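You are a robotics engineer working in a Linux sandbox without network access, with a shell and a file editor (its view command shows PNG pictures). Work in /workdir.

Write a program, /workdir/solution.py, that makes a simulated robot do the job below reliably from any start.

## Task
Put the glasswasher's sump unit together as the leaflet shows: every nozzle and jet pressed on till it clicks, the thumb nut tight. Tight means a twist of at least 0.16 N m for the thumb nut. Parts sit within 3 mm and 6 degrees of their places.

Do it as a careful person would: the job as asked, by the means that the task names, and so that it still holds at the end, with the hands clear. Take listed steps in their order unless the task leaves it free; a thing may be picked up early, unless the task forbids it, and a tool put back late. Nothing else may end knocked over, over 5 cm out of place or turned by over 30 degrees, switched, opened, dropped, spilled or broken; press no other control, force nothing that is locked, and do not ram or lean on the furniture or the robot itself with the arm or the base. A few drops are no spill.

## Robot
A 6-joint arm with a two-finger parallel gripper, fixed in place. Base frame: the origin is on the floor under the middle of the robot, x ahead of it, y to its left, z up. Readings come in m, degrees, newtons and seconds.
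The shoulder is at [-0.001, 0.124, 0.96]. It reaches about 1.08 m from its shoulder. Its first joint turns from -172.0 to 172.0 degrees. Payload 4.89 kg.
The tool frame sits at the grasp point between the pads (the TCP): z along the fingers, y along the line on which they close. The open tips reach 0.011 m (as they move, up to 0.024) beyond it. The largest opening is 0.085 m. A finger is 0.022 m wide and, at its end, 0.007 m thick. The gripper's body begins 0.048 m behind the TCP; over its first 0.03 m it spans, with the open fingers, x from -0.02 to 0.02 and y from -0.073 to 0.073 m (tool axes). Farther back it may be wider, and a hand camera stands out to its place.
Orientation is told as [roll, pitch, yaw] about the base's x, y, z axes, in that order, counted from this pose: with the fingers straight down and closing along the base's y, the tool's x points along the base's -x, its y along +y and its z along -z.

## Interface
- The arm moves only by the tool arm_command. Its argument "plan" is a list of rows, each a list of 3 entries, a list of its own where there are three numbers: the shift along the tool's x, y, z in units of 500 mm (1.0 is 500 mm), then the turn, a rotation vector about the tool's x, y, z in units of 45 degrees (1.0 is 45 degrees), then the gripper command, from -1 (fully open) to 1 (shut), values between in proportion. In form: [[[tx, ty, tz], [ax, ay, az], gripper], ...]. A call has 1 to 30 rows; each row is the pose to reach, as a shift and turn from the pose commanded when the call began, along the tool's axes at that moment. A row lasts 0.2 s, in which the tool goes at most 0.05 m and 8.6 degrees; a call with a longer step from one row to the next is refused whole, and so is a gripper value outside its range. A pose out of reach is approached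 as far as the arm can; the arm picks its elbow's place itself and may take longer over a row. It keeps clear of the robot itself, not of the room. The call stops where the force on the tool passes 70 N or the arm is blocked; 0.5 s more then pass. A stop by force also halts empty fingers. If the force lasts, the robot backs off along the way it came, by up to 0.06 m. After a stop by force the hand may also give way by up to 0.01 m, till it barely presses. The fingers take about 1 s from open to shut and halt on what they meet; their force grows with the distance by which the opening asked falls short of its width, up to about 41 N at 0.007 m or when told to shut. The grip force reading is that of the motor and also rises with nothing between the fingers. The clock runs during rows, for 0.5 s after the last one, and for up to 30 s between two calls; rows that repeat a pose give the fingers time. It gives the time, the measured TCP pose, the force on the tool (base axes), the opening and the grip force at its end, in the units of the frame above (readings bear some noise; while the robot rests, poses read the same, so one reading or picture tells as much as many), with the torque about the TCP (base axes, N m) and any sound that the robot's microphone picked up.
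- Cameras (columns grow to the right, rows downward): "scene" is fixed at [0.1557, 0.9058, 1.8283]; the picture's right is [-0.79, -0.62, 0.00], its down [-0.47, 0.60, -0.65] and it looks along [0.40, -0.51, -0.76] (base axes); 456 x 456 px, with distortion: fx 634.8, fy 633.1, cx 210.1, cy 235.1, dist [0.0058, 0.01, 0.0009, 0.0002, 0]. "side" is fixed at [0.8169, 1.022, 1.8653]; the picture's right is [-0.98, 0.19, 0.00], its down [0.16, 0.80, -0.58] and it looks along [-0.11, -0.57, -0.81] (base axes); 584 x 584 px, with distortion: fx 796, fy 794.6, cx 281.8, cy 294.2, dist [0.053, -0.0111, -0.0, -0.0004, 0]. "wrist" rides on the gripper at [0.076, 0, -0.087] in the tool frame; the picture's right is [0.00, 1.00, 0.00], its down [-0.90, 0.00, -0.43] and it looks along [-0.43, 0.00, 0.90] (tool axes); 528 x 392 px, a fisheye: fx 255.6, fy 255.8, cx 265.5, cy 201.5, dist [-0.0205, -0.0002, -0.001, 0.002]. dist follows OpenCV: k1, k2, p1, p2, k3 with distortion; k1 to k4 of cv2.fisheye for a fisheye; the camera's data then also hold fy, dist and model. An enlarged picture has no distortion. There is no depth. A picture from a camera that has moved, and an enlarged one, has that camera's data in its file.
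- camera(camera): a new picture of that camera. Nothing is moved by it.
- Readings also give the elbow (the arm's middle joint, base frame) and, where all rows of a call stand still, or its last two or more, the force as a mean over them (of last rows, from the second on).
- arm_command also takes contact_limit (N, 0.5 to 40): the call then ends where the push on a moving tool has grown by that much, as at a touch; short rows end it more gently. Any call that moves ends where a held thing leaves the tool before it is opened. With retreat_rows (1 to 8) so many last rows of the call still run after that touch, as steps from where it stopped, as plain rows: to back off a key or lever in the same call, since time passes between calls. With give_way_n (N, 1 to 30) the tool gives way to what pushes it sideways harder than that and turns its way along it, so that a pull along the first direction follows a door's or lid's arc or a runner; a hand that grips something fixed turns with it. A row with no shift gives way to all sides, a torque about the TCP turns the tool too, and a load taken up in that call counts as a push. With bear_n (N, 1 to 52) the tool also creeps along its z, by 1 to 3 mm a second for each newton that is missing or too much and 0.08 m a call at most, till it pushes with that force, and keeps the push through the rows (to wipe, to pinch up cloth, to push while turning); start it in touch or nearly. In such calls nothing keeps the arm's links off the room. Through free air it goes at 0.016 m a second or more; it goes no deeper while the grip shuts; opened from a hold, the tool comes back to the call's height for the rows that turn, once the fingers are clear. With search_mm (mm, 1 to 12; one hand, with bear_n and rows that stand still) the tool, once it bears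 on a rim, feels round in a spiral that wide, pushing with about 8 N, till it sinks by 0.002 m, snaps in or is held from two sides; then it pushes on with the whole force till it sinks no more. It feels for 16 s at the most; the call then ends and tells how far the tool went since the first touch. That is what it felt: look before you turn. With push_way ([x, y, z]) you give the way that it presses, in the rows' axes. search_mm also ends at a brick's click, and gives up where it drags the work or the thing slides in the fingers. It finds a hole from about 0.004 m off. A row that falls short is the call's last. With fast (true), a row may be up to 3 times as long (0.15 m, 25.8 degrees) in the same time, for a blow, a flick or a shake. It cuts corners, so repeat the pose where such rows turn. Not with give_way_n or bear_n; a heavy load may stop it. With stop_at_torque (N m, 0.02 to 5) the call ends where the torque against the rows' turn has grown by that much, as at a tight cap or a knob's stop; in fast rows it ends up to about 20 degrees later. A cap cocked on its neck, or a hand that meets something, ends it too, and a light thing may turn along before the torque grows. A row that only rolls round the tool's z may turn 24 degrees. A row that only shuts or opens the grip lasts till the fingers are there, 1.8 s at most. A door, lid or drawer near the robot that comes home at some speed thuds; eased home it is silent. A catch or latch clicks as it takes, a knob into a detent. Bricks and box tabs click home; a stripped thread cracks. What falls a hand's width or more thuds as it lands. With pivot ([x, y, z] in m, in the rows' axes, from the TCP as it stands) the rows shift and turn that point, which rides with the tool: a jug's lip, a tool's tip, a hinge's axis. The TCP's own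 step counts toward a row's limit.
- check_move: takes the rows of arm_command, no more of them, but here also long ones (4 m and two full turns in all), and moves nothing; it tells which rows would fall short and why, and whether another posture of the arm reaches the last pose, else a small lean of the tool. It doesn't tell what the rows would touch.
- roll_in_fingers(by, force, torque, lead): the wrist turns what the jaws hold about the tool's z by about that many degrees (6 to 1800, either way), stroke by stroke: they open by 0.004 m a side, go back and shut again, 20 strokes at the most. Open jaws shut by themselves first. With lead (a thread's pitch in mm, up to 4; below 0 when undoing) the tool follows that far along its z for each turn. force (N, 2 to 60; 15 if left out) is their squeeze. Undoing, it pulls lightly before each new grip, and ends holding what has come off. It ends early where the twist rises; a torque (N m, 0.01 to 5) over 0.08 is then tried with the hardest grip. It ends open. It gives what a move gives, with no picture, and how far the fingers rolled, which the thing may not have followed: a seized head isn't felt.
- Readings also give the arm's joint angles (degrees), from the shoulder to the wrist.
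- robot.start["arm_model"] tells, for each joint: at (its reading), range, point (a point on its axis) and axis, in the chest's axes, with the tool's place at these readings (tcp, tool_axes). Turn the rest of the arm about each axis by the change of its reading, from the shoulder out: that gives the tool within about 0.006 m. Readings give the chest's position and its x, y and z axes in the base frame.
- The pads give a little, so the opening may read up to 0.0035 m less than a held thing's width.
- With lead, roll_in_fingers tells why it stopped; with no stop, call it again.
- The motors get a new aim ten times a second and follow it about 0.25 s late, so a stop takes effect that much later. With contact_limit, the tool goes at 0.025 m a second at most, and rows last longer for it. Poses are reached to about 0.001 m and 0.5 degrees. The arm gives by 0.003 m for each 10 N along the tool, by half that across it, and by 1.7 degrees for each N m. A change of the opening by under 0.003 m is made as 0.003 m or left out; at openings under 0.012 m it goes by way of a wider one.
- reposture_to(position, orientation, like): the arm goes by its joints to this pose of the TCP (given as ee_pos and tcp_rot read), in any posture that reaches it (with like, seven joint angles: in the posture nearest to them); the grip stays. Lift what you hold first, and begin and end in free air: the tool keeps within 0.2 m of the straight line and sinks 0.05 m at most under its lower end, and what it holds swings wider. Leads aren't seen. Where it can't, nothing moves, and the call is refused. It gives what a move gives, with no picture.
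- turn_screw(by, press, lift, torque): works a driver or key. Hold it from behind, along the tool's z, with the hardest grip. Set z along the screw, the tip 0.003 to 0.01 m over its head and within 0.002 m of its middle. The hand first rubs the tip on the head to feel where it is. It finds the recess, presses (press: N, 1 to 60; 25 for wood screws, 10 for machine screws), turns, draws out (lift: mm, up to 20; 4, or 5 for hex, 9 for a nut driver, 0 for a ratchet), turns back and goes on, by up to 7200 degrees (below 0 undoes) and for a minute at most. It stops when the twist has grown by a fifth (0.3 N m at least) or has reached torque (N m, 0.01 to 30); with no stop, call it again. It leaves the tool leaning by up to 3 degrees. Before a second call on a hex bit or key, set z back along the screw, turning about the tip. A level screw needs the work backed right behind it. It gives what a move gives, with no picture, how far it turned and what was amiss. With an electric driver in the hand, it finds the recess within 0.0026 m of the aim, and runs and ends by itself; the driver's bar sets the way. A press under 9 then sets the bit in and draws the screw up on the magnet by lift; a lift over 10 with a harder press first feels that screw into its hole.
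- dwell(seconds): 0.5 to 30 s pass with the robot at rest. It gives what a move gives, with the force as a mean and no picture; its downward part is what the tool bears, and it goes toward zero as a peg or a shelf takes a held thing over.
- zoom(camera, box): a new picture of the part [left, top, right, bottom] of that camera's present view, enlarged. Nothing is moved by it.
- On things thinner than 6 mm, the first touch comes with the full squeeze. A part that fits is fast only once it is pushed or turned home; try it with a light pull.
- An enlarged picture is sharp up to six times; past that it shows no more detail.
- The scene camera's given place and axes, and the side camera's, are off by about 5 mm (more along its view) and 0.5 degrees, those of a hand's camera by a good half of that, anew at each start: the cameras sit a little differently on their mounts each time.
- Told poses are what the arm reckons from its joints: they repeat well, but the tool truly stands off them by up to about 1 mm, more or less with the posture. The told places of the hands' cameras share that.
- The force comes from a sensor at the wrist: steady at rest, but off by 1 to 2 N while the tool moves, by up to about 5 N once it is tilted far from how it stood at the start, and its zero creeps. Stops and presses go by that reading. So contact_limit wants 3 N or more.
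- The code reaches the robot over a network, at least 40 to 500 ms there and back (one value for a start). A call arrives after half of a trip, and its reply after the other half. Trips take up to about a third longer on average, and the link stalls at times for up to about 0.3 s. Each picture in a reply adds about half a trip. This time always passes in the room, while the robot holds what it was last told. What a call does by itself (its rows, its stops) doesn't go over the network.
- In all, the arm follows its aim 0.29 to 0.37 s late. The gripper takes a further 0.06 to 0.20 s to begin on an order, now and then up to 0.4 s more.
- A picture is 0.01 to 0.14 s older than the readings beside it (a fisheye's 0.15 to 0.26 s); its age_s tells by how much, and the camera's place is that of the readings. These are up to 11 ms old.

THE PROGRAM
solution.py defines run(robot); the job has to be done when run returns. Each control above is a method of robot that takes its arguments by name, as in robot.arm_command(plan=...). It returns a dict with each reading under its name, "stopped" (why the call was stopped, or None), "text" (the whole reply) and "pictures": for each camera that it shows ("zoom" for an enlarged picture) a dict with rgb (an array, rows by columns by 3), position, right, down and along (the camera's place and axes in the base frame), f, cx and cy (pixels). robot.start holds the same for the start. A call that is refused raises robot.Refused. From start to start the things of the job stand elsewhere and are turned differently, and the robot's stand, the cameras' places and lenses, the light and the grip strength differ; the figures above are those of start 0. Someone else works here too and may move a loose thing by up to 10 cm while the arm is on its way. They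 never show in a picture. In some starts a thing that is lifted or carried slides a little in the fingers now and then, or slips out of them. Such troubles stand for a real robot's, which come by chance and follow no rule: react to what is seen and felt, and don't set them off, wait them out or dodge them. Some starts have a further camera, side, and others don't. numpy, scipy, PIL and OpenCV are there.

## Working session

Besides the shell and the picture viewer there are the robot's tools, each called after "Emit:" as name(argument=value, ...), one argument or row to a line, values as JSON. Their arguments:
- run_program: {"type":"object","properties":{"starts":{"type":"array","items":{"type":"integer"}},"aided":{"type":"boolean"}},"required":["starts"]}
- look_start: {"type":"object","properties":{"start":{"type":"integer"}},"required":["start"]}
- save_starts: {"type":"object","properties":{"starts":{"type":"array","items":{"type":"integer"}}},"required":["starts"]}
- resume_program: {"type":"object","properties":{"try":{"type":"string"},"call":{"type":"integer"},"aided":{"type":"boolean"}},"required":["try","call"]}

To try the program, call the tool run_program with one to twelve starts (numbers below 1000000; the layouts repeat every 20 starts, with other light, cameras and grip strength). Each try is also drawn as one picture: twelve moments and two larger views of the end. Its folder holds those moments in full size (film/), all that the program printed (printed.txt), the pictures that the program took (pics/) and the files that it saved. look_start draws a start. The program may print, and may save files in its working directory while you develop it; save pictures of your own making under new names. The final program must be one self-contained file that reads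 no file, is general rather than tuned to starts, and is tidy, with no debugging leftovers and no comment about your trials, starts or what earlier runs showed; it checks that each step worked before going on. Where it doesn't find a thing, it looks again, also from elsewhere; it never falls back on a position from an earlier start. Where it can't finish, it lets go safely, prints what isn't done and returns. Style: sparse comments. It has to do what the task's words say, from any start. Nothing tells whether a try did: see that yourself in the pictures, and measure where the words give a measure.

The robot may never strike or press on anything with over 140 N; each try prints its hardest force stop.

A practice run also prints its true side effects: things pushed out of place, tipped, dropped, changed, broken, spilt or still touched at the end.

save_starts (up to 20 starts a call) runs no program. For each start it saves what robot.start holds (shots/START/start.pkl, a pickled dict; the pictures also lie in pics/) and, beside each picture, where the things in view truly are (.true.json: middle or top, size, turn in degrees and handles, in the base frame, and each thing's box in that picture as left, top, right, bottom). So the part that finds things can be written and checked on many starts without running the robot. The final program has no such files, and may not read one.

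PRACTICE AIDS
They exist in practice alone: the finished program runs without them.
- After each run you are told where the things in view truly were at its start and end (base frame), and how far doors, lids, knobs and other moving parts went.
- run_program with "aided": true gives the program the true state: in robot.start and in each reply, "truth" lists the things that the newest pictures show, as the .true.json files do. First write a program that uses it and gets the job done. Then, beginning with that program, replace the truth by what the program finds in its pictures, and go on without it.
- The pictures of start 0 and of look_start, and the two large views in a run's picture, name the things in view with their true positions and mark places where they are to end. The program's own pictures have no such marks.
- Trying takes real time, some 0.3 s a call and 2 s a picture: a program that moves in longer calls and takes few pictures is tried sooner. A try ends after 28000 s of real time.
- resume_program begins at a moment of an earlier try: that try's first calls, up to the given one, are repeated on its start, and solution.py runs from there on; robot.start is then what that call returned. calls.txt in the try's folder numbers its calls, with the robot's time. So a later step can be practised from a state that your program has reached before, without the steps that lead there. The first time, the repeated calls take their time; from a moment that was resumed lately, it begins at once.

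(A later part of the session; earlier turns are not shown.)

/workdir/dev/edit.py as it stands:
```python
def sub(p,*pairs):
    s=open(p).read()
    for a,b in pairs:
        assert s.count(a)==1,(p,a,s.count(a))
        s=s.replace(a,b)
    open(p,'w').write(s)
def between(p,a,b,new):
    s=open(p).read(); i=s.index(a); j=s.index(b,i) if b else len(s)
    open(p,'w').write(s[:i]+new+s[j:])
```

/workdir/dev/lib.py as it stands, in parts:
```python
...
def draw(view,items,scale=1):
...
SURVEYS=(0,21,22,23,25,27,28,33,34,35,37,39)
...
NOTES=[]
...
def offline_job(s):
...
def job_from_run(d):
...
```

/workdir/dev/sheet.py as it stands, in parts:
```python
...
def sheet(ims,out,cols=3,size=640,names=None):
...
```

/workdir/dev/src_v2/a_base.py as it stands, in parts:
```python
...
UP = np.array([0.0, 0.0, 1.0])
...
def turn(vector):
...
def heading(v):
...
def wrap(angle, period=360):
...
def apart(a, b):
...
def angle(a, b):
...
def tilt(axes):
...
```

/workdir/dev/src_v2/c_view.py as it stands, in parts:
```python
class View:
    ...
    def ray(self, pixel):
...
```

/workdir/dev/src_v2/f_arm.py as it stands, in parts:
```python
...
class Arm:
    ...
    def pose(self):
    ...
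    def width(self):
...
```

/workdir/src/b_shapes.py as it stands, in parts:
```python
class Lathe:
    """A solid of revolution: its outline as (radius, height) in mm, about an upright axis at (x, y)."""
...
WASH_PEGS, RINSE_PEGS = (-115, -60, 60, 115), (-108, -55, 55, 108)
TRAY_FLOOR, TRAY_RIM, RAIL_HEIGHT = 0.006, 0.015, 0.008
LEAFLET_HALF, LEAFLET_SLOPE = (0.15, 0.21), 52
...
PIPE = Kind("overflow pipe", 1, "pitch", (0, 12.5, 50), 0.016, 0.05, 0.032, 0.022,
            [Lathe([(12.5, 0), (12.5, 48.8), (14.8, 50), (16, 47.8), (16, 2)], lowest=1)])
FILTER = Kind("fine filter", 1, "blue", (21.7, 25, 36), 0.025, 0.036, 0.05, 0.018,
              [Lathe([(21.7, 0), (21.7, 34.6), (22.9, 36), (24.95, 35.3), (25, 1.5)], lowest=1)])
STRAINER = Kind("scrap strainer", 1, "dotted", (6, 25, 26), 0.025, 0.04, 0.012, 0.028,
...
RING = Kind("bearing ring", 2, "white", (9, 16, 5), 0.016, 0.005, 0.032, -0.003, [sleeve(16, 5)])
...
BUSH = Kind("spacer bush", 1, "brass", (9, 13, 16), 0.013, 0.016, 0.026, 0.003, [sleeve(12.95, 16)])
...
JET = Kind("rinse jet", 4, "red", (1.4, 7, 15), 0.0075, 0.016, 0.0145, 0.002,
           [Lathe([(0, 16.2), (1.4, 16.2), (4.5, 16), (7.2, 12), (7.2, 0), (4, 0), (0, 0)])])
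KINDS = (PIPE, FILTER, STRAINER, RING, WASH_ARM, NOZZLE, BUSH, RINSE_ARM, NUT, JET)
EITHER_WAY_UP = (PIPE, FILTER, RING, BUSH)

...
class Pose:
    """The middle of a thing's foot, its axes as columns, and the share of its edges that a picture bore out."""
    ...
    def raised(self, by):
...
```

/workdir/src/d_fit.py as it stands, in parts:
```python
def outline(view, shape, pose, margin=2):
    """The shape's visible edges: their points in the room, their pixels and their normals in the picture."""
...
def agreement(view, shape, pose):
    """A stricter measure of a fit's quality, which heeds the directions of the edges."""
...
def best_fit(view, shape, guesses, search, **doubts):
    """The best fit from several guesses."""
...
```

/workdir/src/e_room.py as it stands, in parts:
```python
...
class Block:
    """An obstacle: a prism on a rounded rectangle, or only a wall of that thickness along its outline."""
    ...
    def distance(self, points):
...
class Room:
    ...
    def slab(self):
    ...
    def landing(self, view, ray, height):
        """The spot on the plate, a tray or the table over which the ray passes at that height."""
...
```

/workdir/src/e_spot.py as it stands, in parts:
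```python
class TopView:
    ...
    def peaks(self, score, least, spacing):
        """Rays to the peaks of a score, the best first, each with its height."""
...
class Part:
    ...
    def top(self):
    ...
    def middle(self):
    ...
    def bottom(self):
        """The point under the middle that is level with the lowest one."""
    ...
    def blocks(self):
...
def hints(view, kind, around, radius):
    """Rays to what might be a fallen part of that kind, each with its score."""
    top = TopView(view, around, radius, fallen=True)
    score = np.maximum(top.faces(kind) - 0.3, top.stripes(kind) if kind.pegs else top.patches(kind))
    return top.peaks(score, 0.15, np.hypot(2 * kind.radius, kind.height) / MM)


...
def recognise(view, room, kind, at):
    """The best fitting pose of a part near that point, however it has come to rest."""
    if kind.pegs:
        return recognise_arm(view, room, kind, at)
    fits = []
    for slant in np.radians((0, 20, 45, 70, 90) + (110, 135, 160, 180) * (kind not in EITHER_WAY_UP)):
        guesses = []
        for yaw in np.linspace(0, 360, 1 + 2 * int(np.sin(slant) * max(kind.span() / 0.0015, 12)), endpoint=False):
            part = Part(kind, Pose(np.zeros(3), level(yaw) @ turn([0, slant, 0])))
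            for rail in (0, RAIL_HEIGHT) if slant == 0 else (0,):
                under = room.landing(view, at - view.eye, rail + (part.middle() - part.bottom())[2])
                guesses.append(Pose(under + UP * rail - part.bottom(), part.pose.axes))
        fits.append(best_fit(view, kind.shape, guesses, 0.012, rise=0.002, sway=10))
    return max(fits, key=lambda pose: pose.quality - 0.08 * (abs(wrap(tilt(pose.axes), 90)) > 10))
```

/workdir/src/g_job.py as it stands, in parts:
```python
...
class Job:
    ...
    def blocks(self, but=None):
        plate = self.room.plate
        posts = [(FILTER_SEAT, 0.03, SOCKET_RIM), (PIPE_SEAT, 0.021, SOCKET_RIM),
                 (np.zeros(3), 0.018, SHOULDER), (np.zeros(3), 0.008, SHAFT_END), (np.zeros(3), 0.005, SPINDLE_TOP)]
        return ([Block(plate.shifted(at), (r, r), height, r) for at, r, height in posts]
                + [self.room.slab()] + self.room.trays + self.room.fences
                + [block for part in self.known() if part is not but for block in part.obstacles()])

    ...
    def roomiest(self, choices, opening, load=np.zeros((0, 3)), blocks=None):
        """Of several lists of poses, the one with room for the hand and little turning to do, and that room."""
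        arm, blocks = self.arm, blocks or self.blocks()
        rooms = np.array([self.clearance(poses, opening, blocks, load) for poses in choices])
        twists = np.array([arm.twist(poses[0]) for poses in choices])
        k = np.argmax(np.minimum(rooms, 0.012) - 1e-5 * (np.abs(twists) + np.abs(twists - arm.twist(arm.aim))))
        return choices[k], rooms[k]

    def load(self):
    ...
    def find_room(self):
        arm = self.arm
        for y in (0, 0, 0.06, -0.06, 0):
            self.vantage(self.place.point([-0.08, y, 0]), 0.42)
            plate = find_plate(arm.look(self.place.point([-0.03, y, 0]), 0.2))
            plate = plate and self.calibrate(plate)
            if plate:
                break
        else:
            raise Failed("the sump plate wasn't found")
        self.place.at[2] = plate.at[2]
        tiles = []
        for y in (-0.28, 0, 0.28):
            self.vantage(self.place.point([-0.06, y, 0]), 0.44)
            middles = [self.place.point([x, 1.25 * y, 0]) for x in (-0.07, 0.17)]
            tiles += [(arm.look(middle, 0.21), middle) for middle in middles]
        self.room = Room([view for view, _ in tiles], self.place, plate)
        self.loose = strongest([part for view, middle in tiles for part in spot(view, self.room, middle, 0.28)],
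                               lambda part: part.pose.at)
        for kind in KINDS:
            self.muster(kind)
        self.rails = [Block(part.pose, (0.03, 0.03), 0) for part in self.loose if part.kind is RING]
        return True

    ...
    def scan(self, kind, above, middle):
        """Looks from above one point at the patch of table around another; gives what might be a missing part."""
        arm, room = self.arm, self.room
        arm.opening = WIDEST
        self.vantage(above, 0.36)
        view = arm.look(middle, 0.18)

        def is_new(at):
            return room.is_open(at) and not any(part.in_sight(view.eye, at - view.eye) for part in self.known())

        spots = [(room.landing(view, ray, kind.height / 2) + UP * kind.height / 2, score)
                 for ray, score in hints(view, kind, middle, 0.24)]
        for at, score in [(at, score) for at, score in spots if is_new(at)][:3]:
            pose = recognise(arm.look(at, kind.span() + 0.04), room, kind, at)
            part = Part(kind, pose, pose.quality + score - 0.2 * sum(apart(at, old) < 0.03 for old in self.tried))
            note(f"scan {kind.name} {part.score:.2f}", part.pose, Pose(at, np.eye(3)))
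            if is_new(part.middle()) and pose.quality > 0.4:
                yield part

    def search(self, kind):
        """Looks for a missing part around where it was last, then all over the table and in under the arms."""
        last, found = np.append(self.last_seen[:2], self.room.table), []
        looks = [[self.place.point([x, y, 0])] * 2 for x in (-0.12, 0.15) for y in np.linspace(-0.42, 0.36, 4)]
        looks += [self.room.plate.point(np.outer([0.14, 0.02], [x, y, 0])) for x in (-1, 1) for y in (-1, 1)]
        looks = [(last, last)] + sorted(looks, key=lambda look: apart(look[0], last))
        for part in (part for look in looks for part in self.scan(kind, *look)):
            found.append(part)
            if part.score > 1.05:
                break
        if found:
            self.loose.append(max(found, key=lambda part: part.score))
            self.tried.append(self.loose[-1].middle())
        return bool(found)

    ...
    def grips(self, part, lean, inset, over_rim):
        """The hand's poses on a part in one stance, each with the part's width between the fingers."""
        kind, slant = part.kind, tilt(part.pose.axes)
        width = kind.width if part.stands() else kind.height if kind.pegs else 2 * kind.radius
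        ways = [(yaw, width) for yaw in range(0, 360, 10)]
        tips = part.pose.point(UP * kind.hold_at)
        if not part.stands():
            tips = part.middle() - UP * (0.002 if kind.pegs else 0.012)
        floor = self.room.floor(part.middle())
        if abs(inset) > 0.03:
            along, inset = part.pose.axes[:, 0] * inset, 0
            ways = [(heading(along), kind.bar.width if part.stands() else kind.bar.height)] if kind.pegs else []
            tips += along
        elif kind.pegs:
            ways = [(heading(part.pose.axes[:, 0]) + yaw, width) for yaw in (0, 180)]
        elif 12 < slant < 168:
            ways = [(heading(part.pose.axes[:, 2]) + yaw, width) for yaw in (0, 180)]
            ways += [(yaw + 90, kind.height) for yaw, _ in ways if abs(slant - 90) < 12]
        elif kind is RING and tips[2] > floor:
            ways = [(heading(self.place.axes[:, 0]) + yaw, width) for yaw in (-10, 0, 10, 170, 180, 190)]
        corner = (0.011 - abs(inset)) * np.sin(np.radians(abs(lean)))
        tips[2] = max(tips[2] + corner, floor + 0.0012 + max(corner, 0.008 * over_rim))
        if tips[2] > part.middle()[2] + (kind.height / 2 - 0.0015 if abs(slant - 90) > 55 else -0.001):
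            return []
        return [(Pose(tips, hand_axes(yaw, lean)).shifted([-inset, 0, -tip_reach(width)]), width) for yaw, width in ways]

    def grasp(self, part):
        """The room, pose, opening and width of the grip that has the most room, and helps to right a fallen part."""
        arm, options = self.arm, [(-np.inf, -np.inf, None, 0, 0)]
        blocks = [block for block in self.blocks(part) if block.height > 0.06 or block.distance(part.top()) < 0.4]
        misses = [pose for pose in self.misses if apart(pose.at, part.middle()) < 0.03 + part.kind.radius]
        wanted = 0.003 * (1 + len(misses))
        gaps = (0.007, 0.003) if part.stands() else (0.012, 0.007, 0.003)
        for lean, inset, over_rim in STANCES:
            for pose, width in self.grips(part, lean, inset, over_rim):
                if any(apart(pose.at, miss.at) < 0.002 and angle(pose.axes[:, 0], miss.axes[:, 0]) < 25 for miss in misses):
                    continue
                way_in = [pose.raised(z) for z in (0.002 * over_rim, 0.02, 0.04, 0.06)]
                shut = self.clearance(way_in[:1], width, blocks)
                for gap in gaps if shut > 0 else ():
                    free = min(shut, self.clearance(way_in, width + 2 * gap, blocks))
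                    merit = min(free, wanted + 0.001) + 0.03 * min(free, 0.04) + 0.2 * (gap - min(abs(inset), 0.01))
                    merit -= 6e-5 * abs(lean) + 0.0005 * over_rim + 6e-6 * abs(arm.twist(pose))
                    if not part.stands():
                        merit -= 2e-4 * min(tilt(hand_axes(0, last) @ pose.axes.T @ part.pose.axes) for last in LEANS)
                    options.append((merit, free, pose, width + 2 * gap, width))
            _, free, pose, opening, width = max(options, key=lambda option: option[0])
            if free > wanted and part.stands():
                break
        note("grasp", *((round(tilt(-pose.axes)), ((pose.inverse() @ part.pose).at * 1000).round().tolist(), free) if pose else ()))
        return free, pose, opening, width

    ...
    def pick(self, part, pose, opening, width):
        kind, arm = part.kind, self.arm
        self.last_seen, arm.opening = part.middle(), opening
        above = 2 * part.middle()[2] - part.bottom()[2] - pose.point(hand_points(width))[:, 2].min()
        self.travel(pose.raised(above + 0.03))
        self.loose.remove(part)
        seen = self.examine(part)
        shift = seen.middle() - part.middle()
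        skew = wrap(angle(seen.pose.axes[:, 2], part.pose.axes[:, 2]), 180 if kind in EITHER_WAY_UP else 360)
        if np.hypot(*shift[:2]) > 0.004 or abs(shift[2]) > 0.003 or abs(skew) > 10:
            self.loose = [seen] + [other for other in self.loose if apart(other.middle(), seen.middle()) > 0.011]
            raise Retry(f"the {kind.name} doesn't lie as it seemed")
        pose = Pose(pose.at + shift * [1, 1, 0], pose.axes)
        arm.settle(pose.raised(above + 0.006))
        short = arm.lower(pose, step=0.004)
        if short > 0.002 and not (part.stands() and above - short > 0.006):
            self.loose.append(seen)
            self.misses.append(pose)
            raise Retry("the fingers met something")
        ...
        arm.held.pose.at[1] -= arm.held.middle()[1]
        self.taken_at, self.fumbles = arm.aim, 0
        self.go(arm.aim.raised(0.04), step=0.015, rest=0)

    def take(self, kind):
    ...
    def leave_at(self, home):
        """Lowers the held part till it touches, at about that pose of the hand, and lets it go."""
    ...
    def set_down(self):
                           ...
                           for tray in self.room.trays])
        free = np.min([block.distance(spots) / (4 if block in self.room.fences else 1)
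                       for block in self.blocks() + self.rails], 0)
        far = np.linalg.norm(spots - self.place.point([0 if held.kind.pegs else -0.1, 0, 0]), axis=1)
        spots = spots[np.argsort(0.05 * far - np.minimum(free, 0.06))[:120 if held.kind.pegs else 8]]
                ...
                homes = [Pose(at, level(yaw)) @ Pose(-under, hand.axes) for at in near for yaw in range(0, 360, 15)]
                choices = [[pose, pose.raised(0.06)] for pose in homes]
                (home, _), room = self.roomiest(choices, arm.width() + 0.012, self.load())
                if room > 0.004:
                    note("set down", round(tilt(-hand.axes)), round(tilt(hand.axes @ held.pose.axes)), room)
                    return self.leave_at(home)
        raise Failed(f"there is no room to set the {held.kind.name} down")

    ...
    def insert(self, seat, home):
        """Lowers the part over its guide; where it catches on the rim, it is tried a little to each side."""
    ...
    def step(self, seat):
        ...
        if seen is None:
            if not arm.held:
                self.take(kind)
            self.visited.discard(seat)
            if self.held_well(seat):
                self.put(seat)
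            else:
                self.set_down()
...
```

```bash
cd /workdir && cat > /tmp/e.py <<'EOF'
import sys; sys.path.insert(0,'dev')
from edit import *
sub('src/b_shapes.py',
 ("[Lathe([(21.7, 0), (21.7, 34.6), (22.9, 36), (24.95, 35.3), (25, 1.5)], lowest=1)]",
  "[Lathe([(0, 12), (21.7, 0.9), (21.7, 34.6), (22.9, 36), (24.95, 35.3), (25, 1.5), (0, 0)], lowest=1)]"),
 ("EITHER_WAY_UP = (PIPE, FILTER, RING, BUSH)","EITHER_WAY_UP = (PIPE, RING, BUSH)"),
 ("TRAY_FLOOR, TRAY_RIM, RAIL_HEIGHT = 0.006, 0.015, 0.008","TRAY_FLOOR, TRAY_RIM = 0.006, 0.015\nRAILS_HALF, RAIL_HEIGHT = (0.019, 0.01), 0.008"))
sub('src/e_spot.py',("return top.peaks(score, 0.15,","return top.peaks(score, 0.25,"))
sub('src/g_job.py',
 ("+ [self.room.slab()] + self.room.trays + self.room.fences\n","+ [self.room.slab()] + self.room.trays + self.room.fences + self.rails\n"),
 ("        self.rails = [Block(part.pose, (0.03, 0.03), 0) for part in self.loose if part.kind is RING]\n",
  "        self.rails = [Block(Pose(part.pose.at, self.place.axes).raised(-RAIL_HEIGHT), RAILS_HALF, RAIL_HEIGHT)\n                      for part in self.loose if part.kind is RING]\n"),
 ("""        free = np.min([block.distance(spots) / (4 if block in self.room.fences else 1)
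                       for block in self.blocks() + self.rails], 0)
""","""        free = np.min([block.distance(spots) / (4 if block in self.room.fences else 1) for block in self.blocks()], 0)
"""),
 ("""        elif kind is RING and tips[2] > floor:
            ways = [(heading(self.place.axes[:, 0]) + yaw, width) for yaw in (-10, 0, 10, 170, 180, 190)]
""",""),
 ("            if is_new(part.middle()) and pose.quality > 0.4:\n","            if is_new(part.middle()) and pose.quality > max(0.4, 0.85 - score):\n"),
 ("            if part.score > 1.05:\n","            if part.score > 1.2:\n"),
 ("        self.taken_at, self.fumbles = arm.aim, 0\n","        self.taken_at, self.fumbles, self.tried = arm.aim, 0, []\n"),
 ("""                if any(apart(pose.at, miss.at) < 0.002 and angle(pose.axes[:, 0], miss.axes[:, 0]) < 25 for miss in misses):
                    continue
""","""                if self.has_missed(pose, 0.002):
                    continue
"""),
 ("""        misses = [pose for pose in self.misses if apart(pose.at, part.middle()) < 0.03 + part.kind.radius]
        wanted = 0.003 * (1 + len(misses))
""","""        wanted = 0.003 * (1 + sum(apart(miss.at, part.middle()) < 0.03 + part.kind.radius for miss in self.misses))
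"""),
 ("""    def grasp(self, part):
""","""    def has_missed(self, pose, near):
        \"\"\"Whether the fingers have failed before in about that pose.\"\"\"
        return any(apart(pose.at, miss.at) < near and angle(pose.axes[:, 2], miss.axes[:, 2]) < 20
                   and abs(wrap(angle(pose.axes[:, 1], miss.axes[:, 1]), 180)) < 25 for miss in self.misses)

    def grasp(self, part):
"""),
 ("""                choices = [[pose, pose.raised(0.06)] for pose in homes]
""","""                choices = [[pose, pose.raised(0.06)] for pose in homes if not self.has_missed(pose, 0.06)]
"""),
 ("""                    return self.leave_at(home)
""","""                    self.misses.append(home)
                    self.leave_at(home)
                    return self.misses.remove(home)
"""),
 ("""            if not arm.held:
                self.take(kind)
            self.visited.discard(seat)
""","""            self.visited.discard(seat)
            if not arm.held:
                self.take(kind)
"""),
 ("""        arm, blocks = self.arm, blocks or self.blocks()
        rooms""","""        arm, blocks = self.arm, blocks or self.blocks()
        rooms"""),
)
EOF
python3 /tmp/e.py && python3 dev/t_grasp.py
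```

```text
== 0  pipe [25, [16.0, 0.0, 45.0], 8.2] tw-29 rim70 wall54;  nozzle [33, [9.0, 0.0, 28.0], 14.1] tw-53 rim54 wall68;  jet [25, [4.0, -0.0, 33.0], 6.5] tw-48 rim53 wall69;3
== 21  pipe [10, [7.0, -0.0, 47.0], 27.3] tw-63 rim-39 wall161;  nozzle [25, [8.0, 0.0, 28.0], 21.1] tw-53 rim53 wall99;  nozzle [18, [6.0, 0.0, 28.0], 17.1] tw-13 rim70 wall65;  jet [10, [4.0, 0.0, 28.0], 8.6] tw-45 rim39 wall148;  jet [18, [6.0, 0.0, 28.0], 4.5] tw-37 rim60 wall62;  jet [33, [9.0, 0.0, 28.0], 3.5] tw-56 rim86 wall36;4
== 22  pipe [18, [12.0, -0.0, 46.0], 21.3] tw-23 rim60 wall63;  nozzle [10, [-2.0, 0.0, 33.0], 3.5] tw44 rim-12 wall313;  nozzle [10, [4.0, -0.0, 28.0], 18.4] tw-9 rim50 wall74;  jet [10, [-2.0, -0.0, 34.0], 3.5] tw48 rim-10 wall272;  jet [10, [4.0, -0.0, 28.0], 8.3] tw-2 rim66 wall59;3
== 23  pipe [25, [16.0, -0.0, 45.0], 12.4] tw-49 rim48 wall81;  nozzle [10, [-2.0, 0.0, 33.0], 3.5] tw34 rim-12 wall219;  jet [25, [8.0, 0.0, 28.0], 13.0] tw-45 rim60 wall72;  jet [10, [2.0, -0.0, 34.0], 4.2] tw-13 rim69 wall70;3
== 25  pipe [25, [11.0, -0.0, 48.0], 6.2] tw-54 rim81 wall81;  strainer [25, [19.0, -0.0, 52.0], 6.8] tw-32 rim66 wall58;  nozzle [10, [4.0, 0.0, 28.0], 8.8] tw-48 rim48 wall153;  nozzle [25, [4.0, 0.0, 33.0], 6.5] tw-49 rim54 wall69;  nozzle [10, [4.0, 0.0, 28.0], 26.0] tw-4 rim57 wall105;  jet [18, [3.0, -0.0, 33.0], 4.8] tw-25 rim74 wall51;3
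== 27  strainer [18, [14.0, -0.0, 53.0], 9.1] tw-29 rim57 wall66;  nozzle [0, [-3.0, 0.0, 26.0], 4.6] tw2 rim47 wall83;  bush [0, [-3.0, 0.0, 27.0], 4.0] tw-19 rim-18 wall770;  jet [10, [4.0, 0.0, 28.0], 8.9] tw0 rim60 wall66;  jet [25, [8.0, 0.0, 28.0], 6.5] tw-29 rim98 wall28;2
== 28  pipe [25, [11.0, -0.0, 48.0], 5.2] tw-44 rim71 wall69;  strainer [25, [19.0, 0.0, 52.0], 36.2] tw3 rim117 wall205;  nozzle [33, [9.0, 0.0, 28.0], 19.6] tw-48 rim93 wall47;  bush [10, [-2.0, 0.0, 33.0], 3.6] tw16 rim-23 wall731;  jet [25, [8.0, 0.0, 28.0], 9.9] tw-34 rim87 wall53;3
== 33  strainer [10, [8.0, 0.0, 53.0], 5.4] tw-6 rim68 wall56;  nozzle [10, [4.0, 0.0, 28.0], 11.8] tw-17 rim74 wall94;  bush [0, [-0.0, 0.0, 33.0], 2.2] tw1 rim-19 wall722;  jet [10, [4.0, 0.0, 28.0], 5.5] tw1 rim68 wall56;3
== 34  pipe [25, [16.0, 0.0, 45.0], 15.3] tw-46 rim46 wall77;  strainer [25, [14.0, 0.0, 54.0], 3.9] tw-57 rim66 wall84;  jet [10, [2.0, 0.0, 34.0], 2.6] tw-79 rim-13 wall136;3
== 35  strainer [10, [8.0, 0.0, 53.0], 10.3] tw-13 rim63 wall61;  nozzle [25, [8.0, 0.0, 28.0], 9.8] tw-34 rim75 wall47;  jet [0, [-6.0, -0.0, 26.0], 2.9] tw43 rim10 wall222;  jet [25, [8.0, 0.0, 28.0], 17.4] tw-31 rim79 wall44;3
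== 37  strainer [10, [5.0, -0.0, 54.0], 3.3] tw-34 rim54 wall72;2
== 39  pipe [25, [16.0, 0.0, 45.0], 18.6] tw-39 rim46 wall76;  nozzle [0, [0.0, 0.0, 34.0], 2.2] tw4 rim-17 wall146;  nozzle [10, [4.0, 0.0, 28.0], 10.9] tw-44 rim90 wall159;  nozzle [10, [4.0, 0.0, 28.0], 27.1] tw-6 rim62 wall90;  jet [25, [8.0, 0.0, 28.0], 4.5] tw-54 rim49 wall72;3
```

```bash
cd /workdir && cat > /tmp/e.py <<'EOF'
import sys; sys.path.insert(0,'dev')
from edit import *
sub('src/g_job.py',
 ("""                (home, _), room = self.roomiest(choices, arm.width() + 0.012, self.load())
""","""                if not choices:
                    continue
                (home, _), room = self.roomiest(choices, arm.width() + 0.012, self.load())
"""))
EOF
python3 /tmp/e.py; cat > dev/t_ring.py <<'EOF'
from lib import *
for s in SURVEYS:
    job=offline_job(s)
    job.rails=[Block(Pose(part.pose.at, job.place.axes).raised(-RAIL_HEIGHT), RAILS_HALF, RAIL_HEIGHT) for part in job.loose if part.kind is RING]
    print(s,end=' ')
    for p in job.loose:
        if p.kind is RING:
            f,pose,o,_=job.grasp(p); print(round(f*1000,1),round(wrap(heading(pose.axes[:,0])-heading(job.place.axes[:,0]),180)),NOTES[-1][1:3],round(o*1000),end=' | ')
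    print()
EOF
python3 dev/t_ring.py
cat > dev/t_inv.py <<'EOF'
from lib import *
cases=[('030_start55',[72,74,84,93],FILTER),('029_start58',[158],FILTER),('029_start55',[555],JET)]
ims=[];lab=[]
for d,cs,kind in cases:
    r,job=job_from_run(d); room=job.room
    for c in cs:
        view=r.view(c); ray=view.ray(np.array(view.rgb.shape[1::-1])/2); at=room.landing(view,ray,kind.height/2)+UP*kind.height/2
        out=[]
        for slant in np.radians([0,180]):
            part=Part(kind,Pose(np.zeros(3),turn([0,slant,0])))
            under=room.landing(view,at-view.eye,(part.middle()-part.bottom())[2])
            p=best_fit(view,kind.shape,[Pose(under-part.bottom(),part.pose.axes)],0.012,rise=0.002,sway=10)
            n=len(outline(view,kind.shape,p)[0]); out.append(f'q={p.quality:.2f} n={n} ag={agreement(view,kind.shape,p):.2f} t={tilt(p.axes):.0f}')
            ims.append(draw(view,[(kind.shape,p)]));lab.append(f'{d[-2:]}:{c} {p.quality:.2f}')
        p=recognise(view,room,kind,at)
        print(d,c,out,round(tilt(p.axes)),round(p.quality,2))
sheet(ims,'dev/a.png',6,260,lab)
EOF
python3 dev/t_inv.py
```

```text
0 5.8 1 (0, [0.0, 0.0, 20.0]) 46 | 5.8 1 (0, [0.0, 0.0, 20.0]) 46 | 
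21 5.9 0 (0, [0.0, 0.0, 20.0]) 46 | 5.9 0 (0, [0.0, 0.0, 20.0]) 46 | 
22 4.1 9 (0, [0.0, 0.0, 20.0]) 46 | 4.1 9 (0, [0.0, 0.0, 20.0]) 46 | 
23 4.0 9 (0, [0.0, 0.0, 20.0]) 46 | 4.0 9 (0, [0.0, 0.0, 20.0]) 46 | 
25 6.0 0 (0, [-0.0, 0.0, 20.0]) 46 | 6.0 0 (0, [0.0, 0.0, 20.0]) 46 | 
27 4.2 8 (0, [0.0, 0.0, 20.0]) 46 | 4.2 8 (0, [0.0, 0.0, 20.0]) 46 | 
28 4.9 5 (0, [0.0, 0.0, 20.0]) 46 | 4.9 5 (0, [-0.0, -0.0, 20.0]) 46 | 
33 5.4 3 (0, [0.0, 0.0, 20.0]) 46 | 5.4 3 (0, [0.0, 0.0, 20.0]) 46 | 
34 5.6 2 (0, [0.0, 0.0, 20.0]) 46 | 5.6 2 (0, [0.0, 0.0, 20.0]) 46 | 
35 5.2 4 (0, [0.0, 0.0, 20.0]) 46 | 5.2 4 (0, [0.0, 0.0, 20.0]) 46 | 
37 5.9 0 (0, [0.0, 0.0, 20.0]) 46 | 5.9 0 (0, [0.0, 0.0, 20.0]) 46 | 
39 4.8 6 (0, [0.0, 0.0, 20.0]) 46 | 4.8 6 (0, [0.0, 0.0, 20.0]) 46 | 
030_start55 72 ['q=0.26 n=256 ag=0.28 t=4', 'q=0.11 n=157 ag=0.11 t=178'] 143 0.73
030_start55 74 ['q=0.46 n=257 ag=0.23 t=0', 'q=0.66 n=150 ag=0.42 t=177'] 177 0.66
030_start55 84 ['q=0.50 n=254 ag=0.28 t=3', 'q=0.41 n=158 ag=-0.01 t=179'] 3 0.5
030_start55 93 ['q=0.26 n=258 ag=0.27 t=5', 'q=0.32 n=147 ag=0.33 t=176'] 158 0.75
029_start58 158 ['q=0.38 n=176 ag=0.42 t=3', 'q=0.32 n=89 ag=0.30 t=180'] 15 0.54
029_start55 555 ['q=0.75 n=139 ag=0.78 t=1', 'q=0.92 n=105 ag=0.98 t=175'] 175 0.92
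```

View /workdir/dev/a.png

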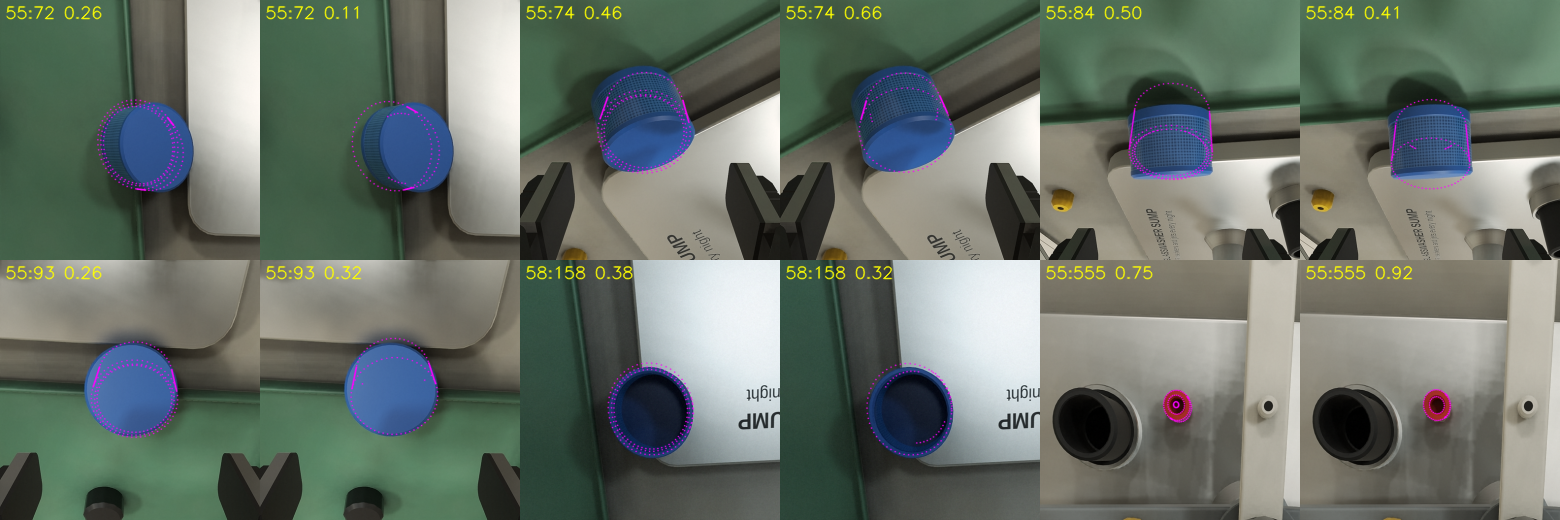

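```bash
cd /workdir && cat > /tmp/e.py <<'EOF'
import sys; sys.path.insert(0,'dev')
from edit import *
sub('src/e_spot.py',
 ("""    return max(fits, key=lambda pose: pose.quality - 0.08 * (abs(wrap(tilt(pose.axes), 90)) > 10))
""","""    slants = np.array([tilt(pose.axes) for pose in fits])
    unlikely = 0.08 * (np.abs(wrap(slants, 90)) > 10) + 0.05 * (slants > 120)
    return fits[np.argmax([pose.quality for pose in fits] - unlikely)]
"""))
EOF
python3 /tmp/e.py; cd dev; python3 t_rec.py; cd ..; dev/build.sh dev/x_debug.py
```

```text
43 63 overflow pipe s=0.58 q=0.64 tilt=88 [-5. -5. -9.] -0.7 1.6s
43 64 overflow pipe s=0.58 q=0.62 tilt=88 [-5. -5. -9.] -0.7 1.6s
43 49 overflow pipe s=0.29 q=0.57 tilt=100 [-11.  -1.  -9.] -3.6 1.6s
43 50 overflow pipe s=0.29 q=0.59 tilt=100 [-11.  -1.  -9.] -3.4 1.5s
43 57 overflow pipe s=0.22 q=0.34 tilt=96 [-7. 16. -9.] 20.1 1.4s
59 49 overflow pipe s=0.68 q=0.46 tilt=91 [-1.  5. -9.] -0.8 1.5s
59 50 overflow pipe s=0.68 q=0.65 tilt=92 [-1.  4. -9.] -0.3 1.4s
59 53 overflow pipe s=0.70 q=0.66 tilt=92 [-1. -2. -9.] -0.5 1.9s
58 50 overflow pipe s=0.55 q=0.47 tilt=91 [-4. 14. -9.] 21.6 1.8s
58 51 overflow pipe s=0.63 q=0.47 tilt=88 [-5. -0. -9.] -0.4 1.7s
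58 52 overflow pipe s=0.63 q=0.47 tilt=88 [-5. -1. -9.] -0.9 1.7s
58 62 overflow pipe s=0.17 q=0.27 tilt=2 [ -8. -10.   8.] 7.5 1.5s
55 361 thumb nut s=0.82 q=0.59 tilt=88 [3. 5. 6.] 4.9 1.8s
55 385 thumb nut s=0.79 q=0.56 tilt=88 [3. 6. 6.] 5.0 1.9s
55 375 thumb nut s=0.29 q=0.36 tilt=85 [1. 9. 7.] -0.5 1.8s
56 225 bearing ring s=0.53 q=0.93 tilt=5 [ 0. -1.  8.] 29.4 1.1s
57 90 scrap strainer s=0.70 q=0.81 tilt=0 [ 0.  2. -0.] -0.0 2.3s
58 158 fine filter s=0.97 q=0.91 tilt=0 [-0.  2.  0.] 22.2 1.5s
55 555 rinse jet s=0.80 q=0.93 tilt=173 [ 0. -0.  0.] 22.0 1.0s
```

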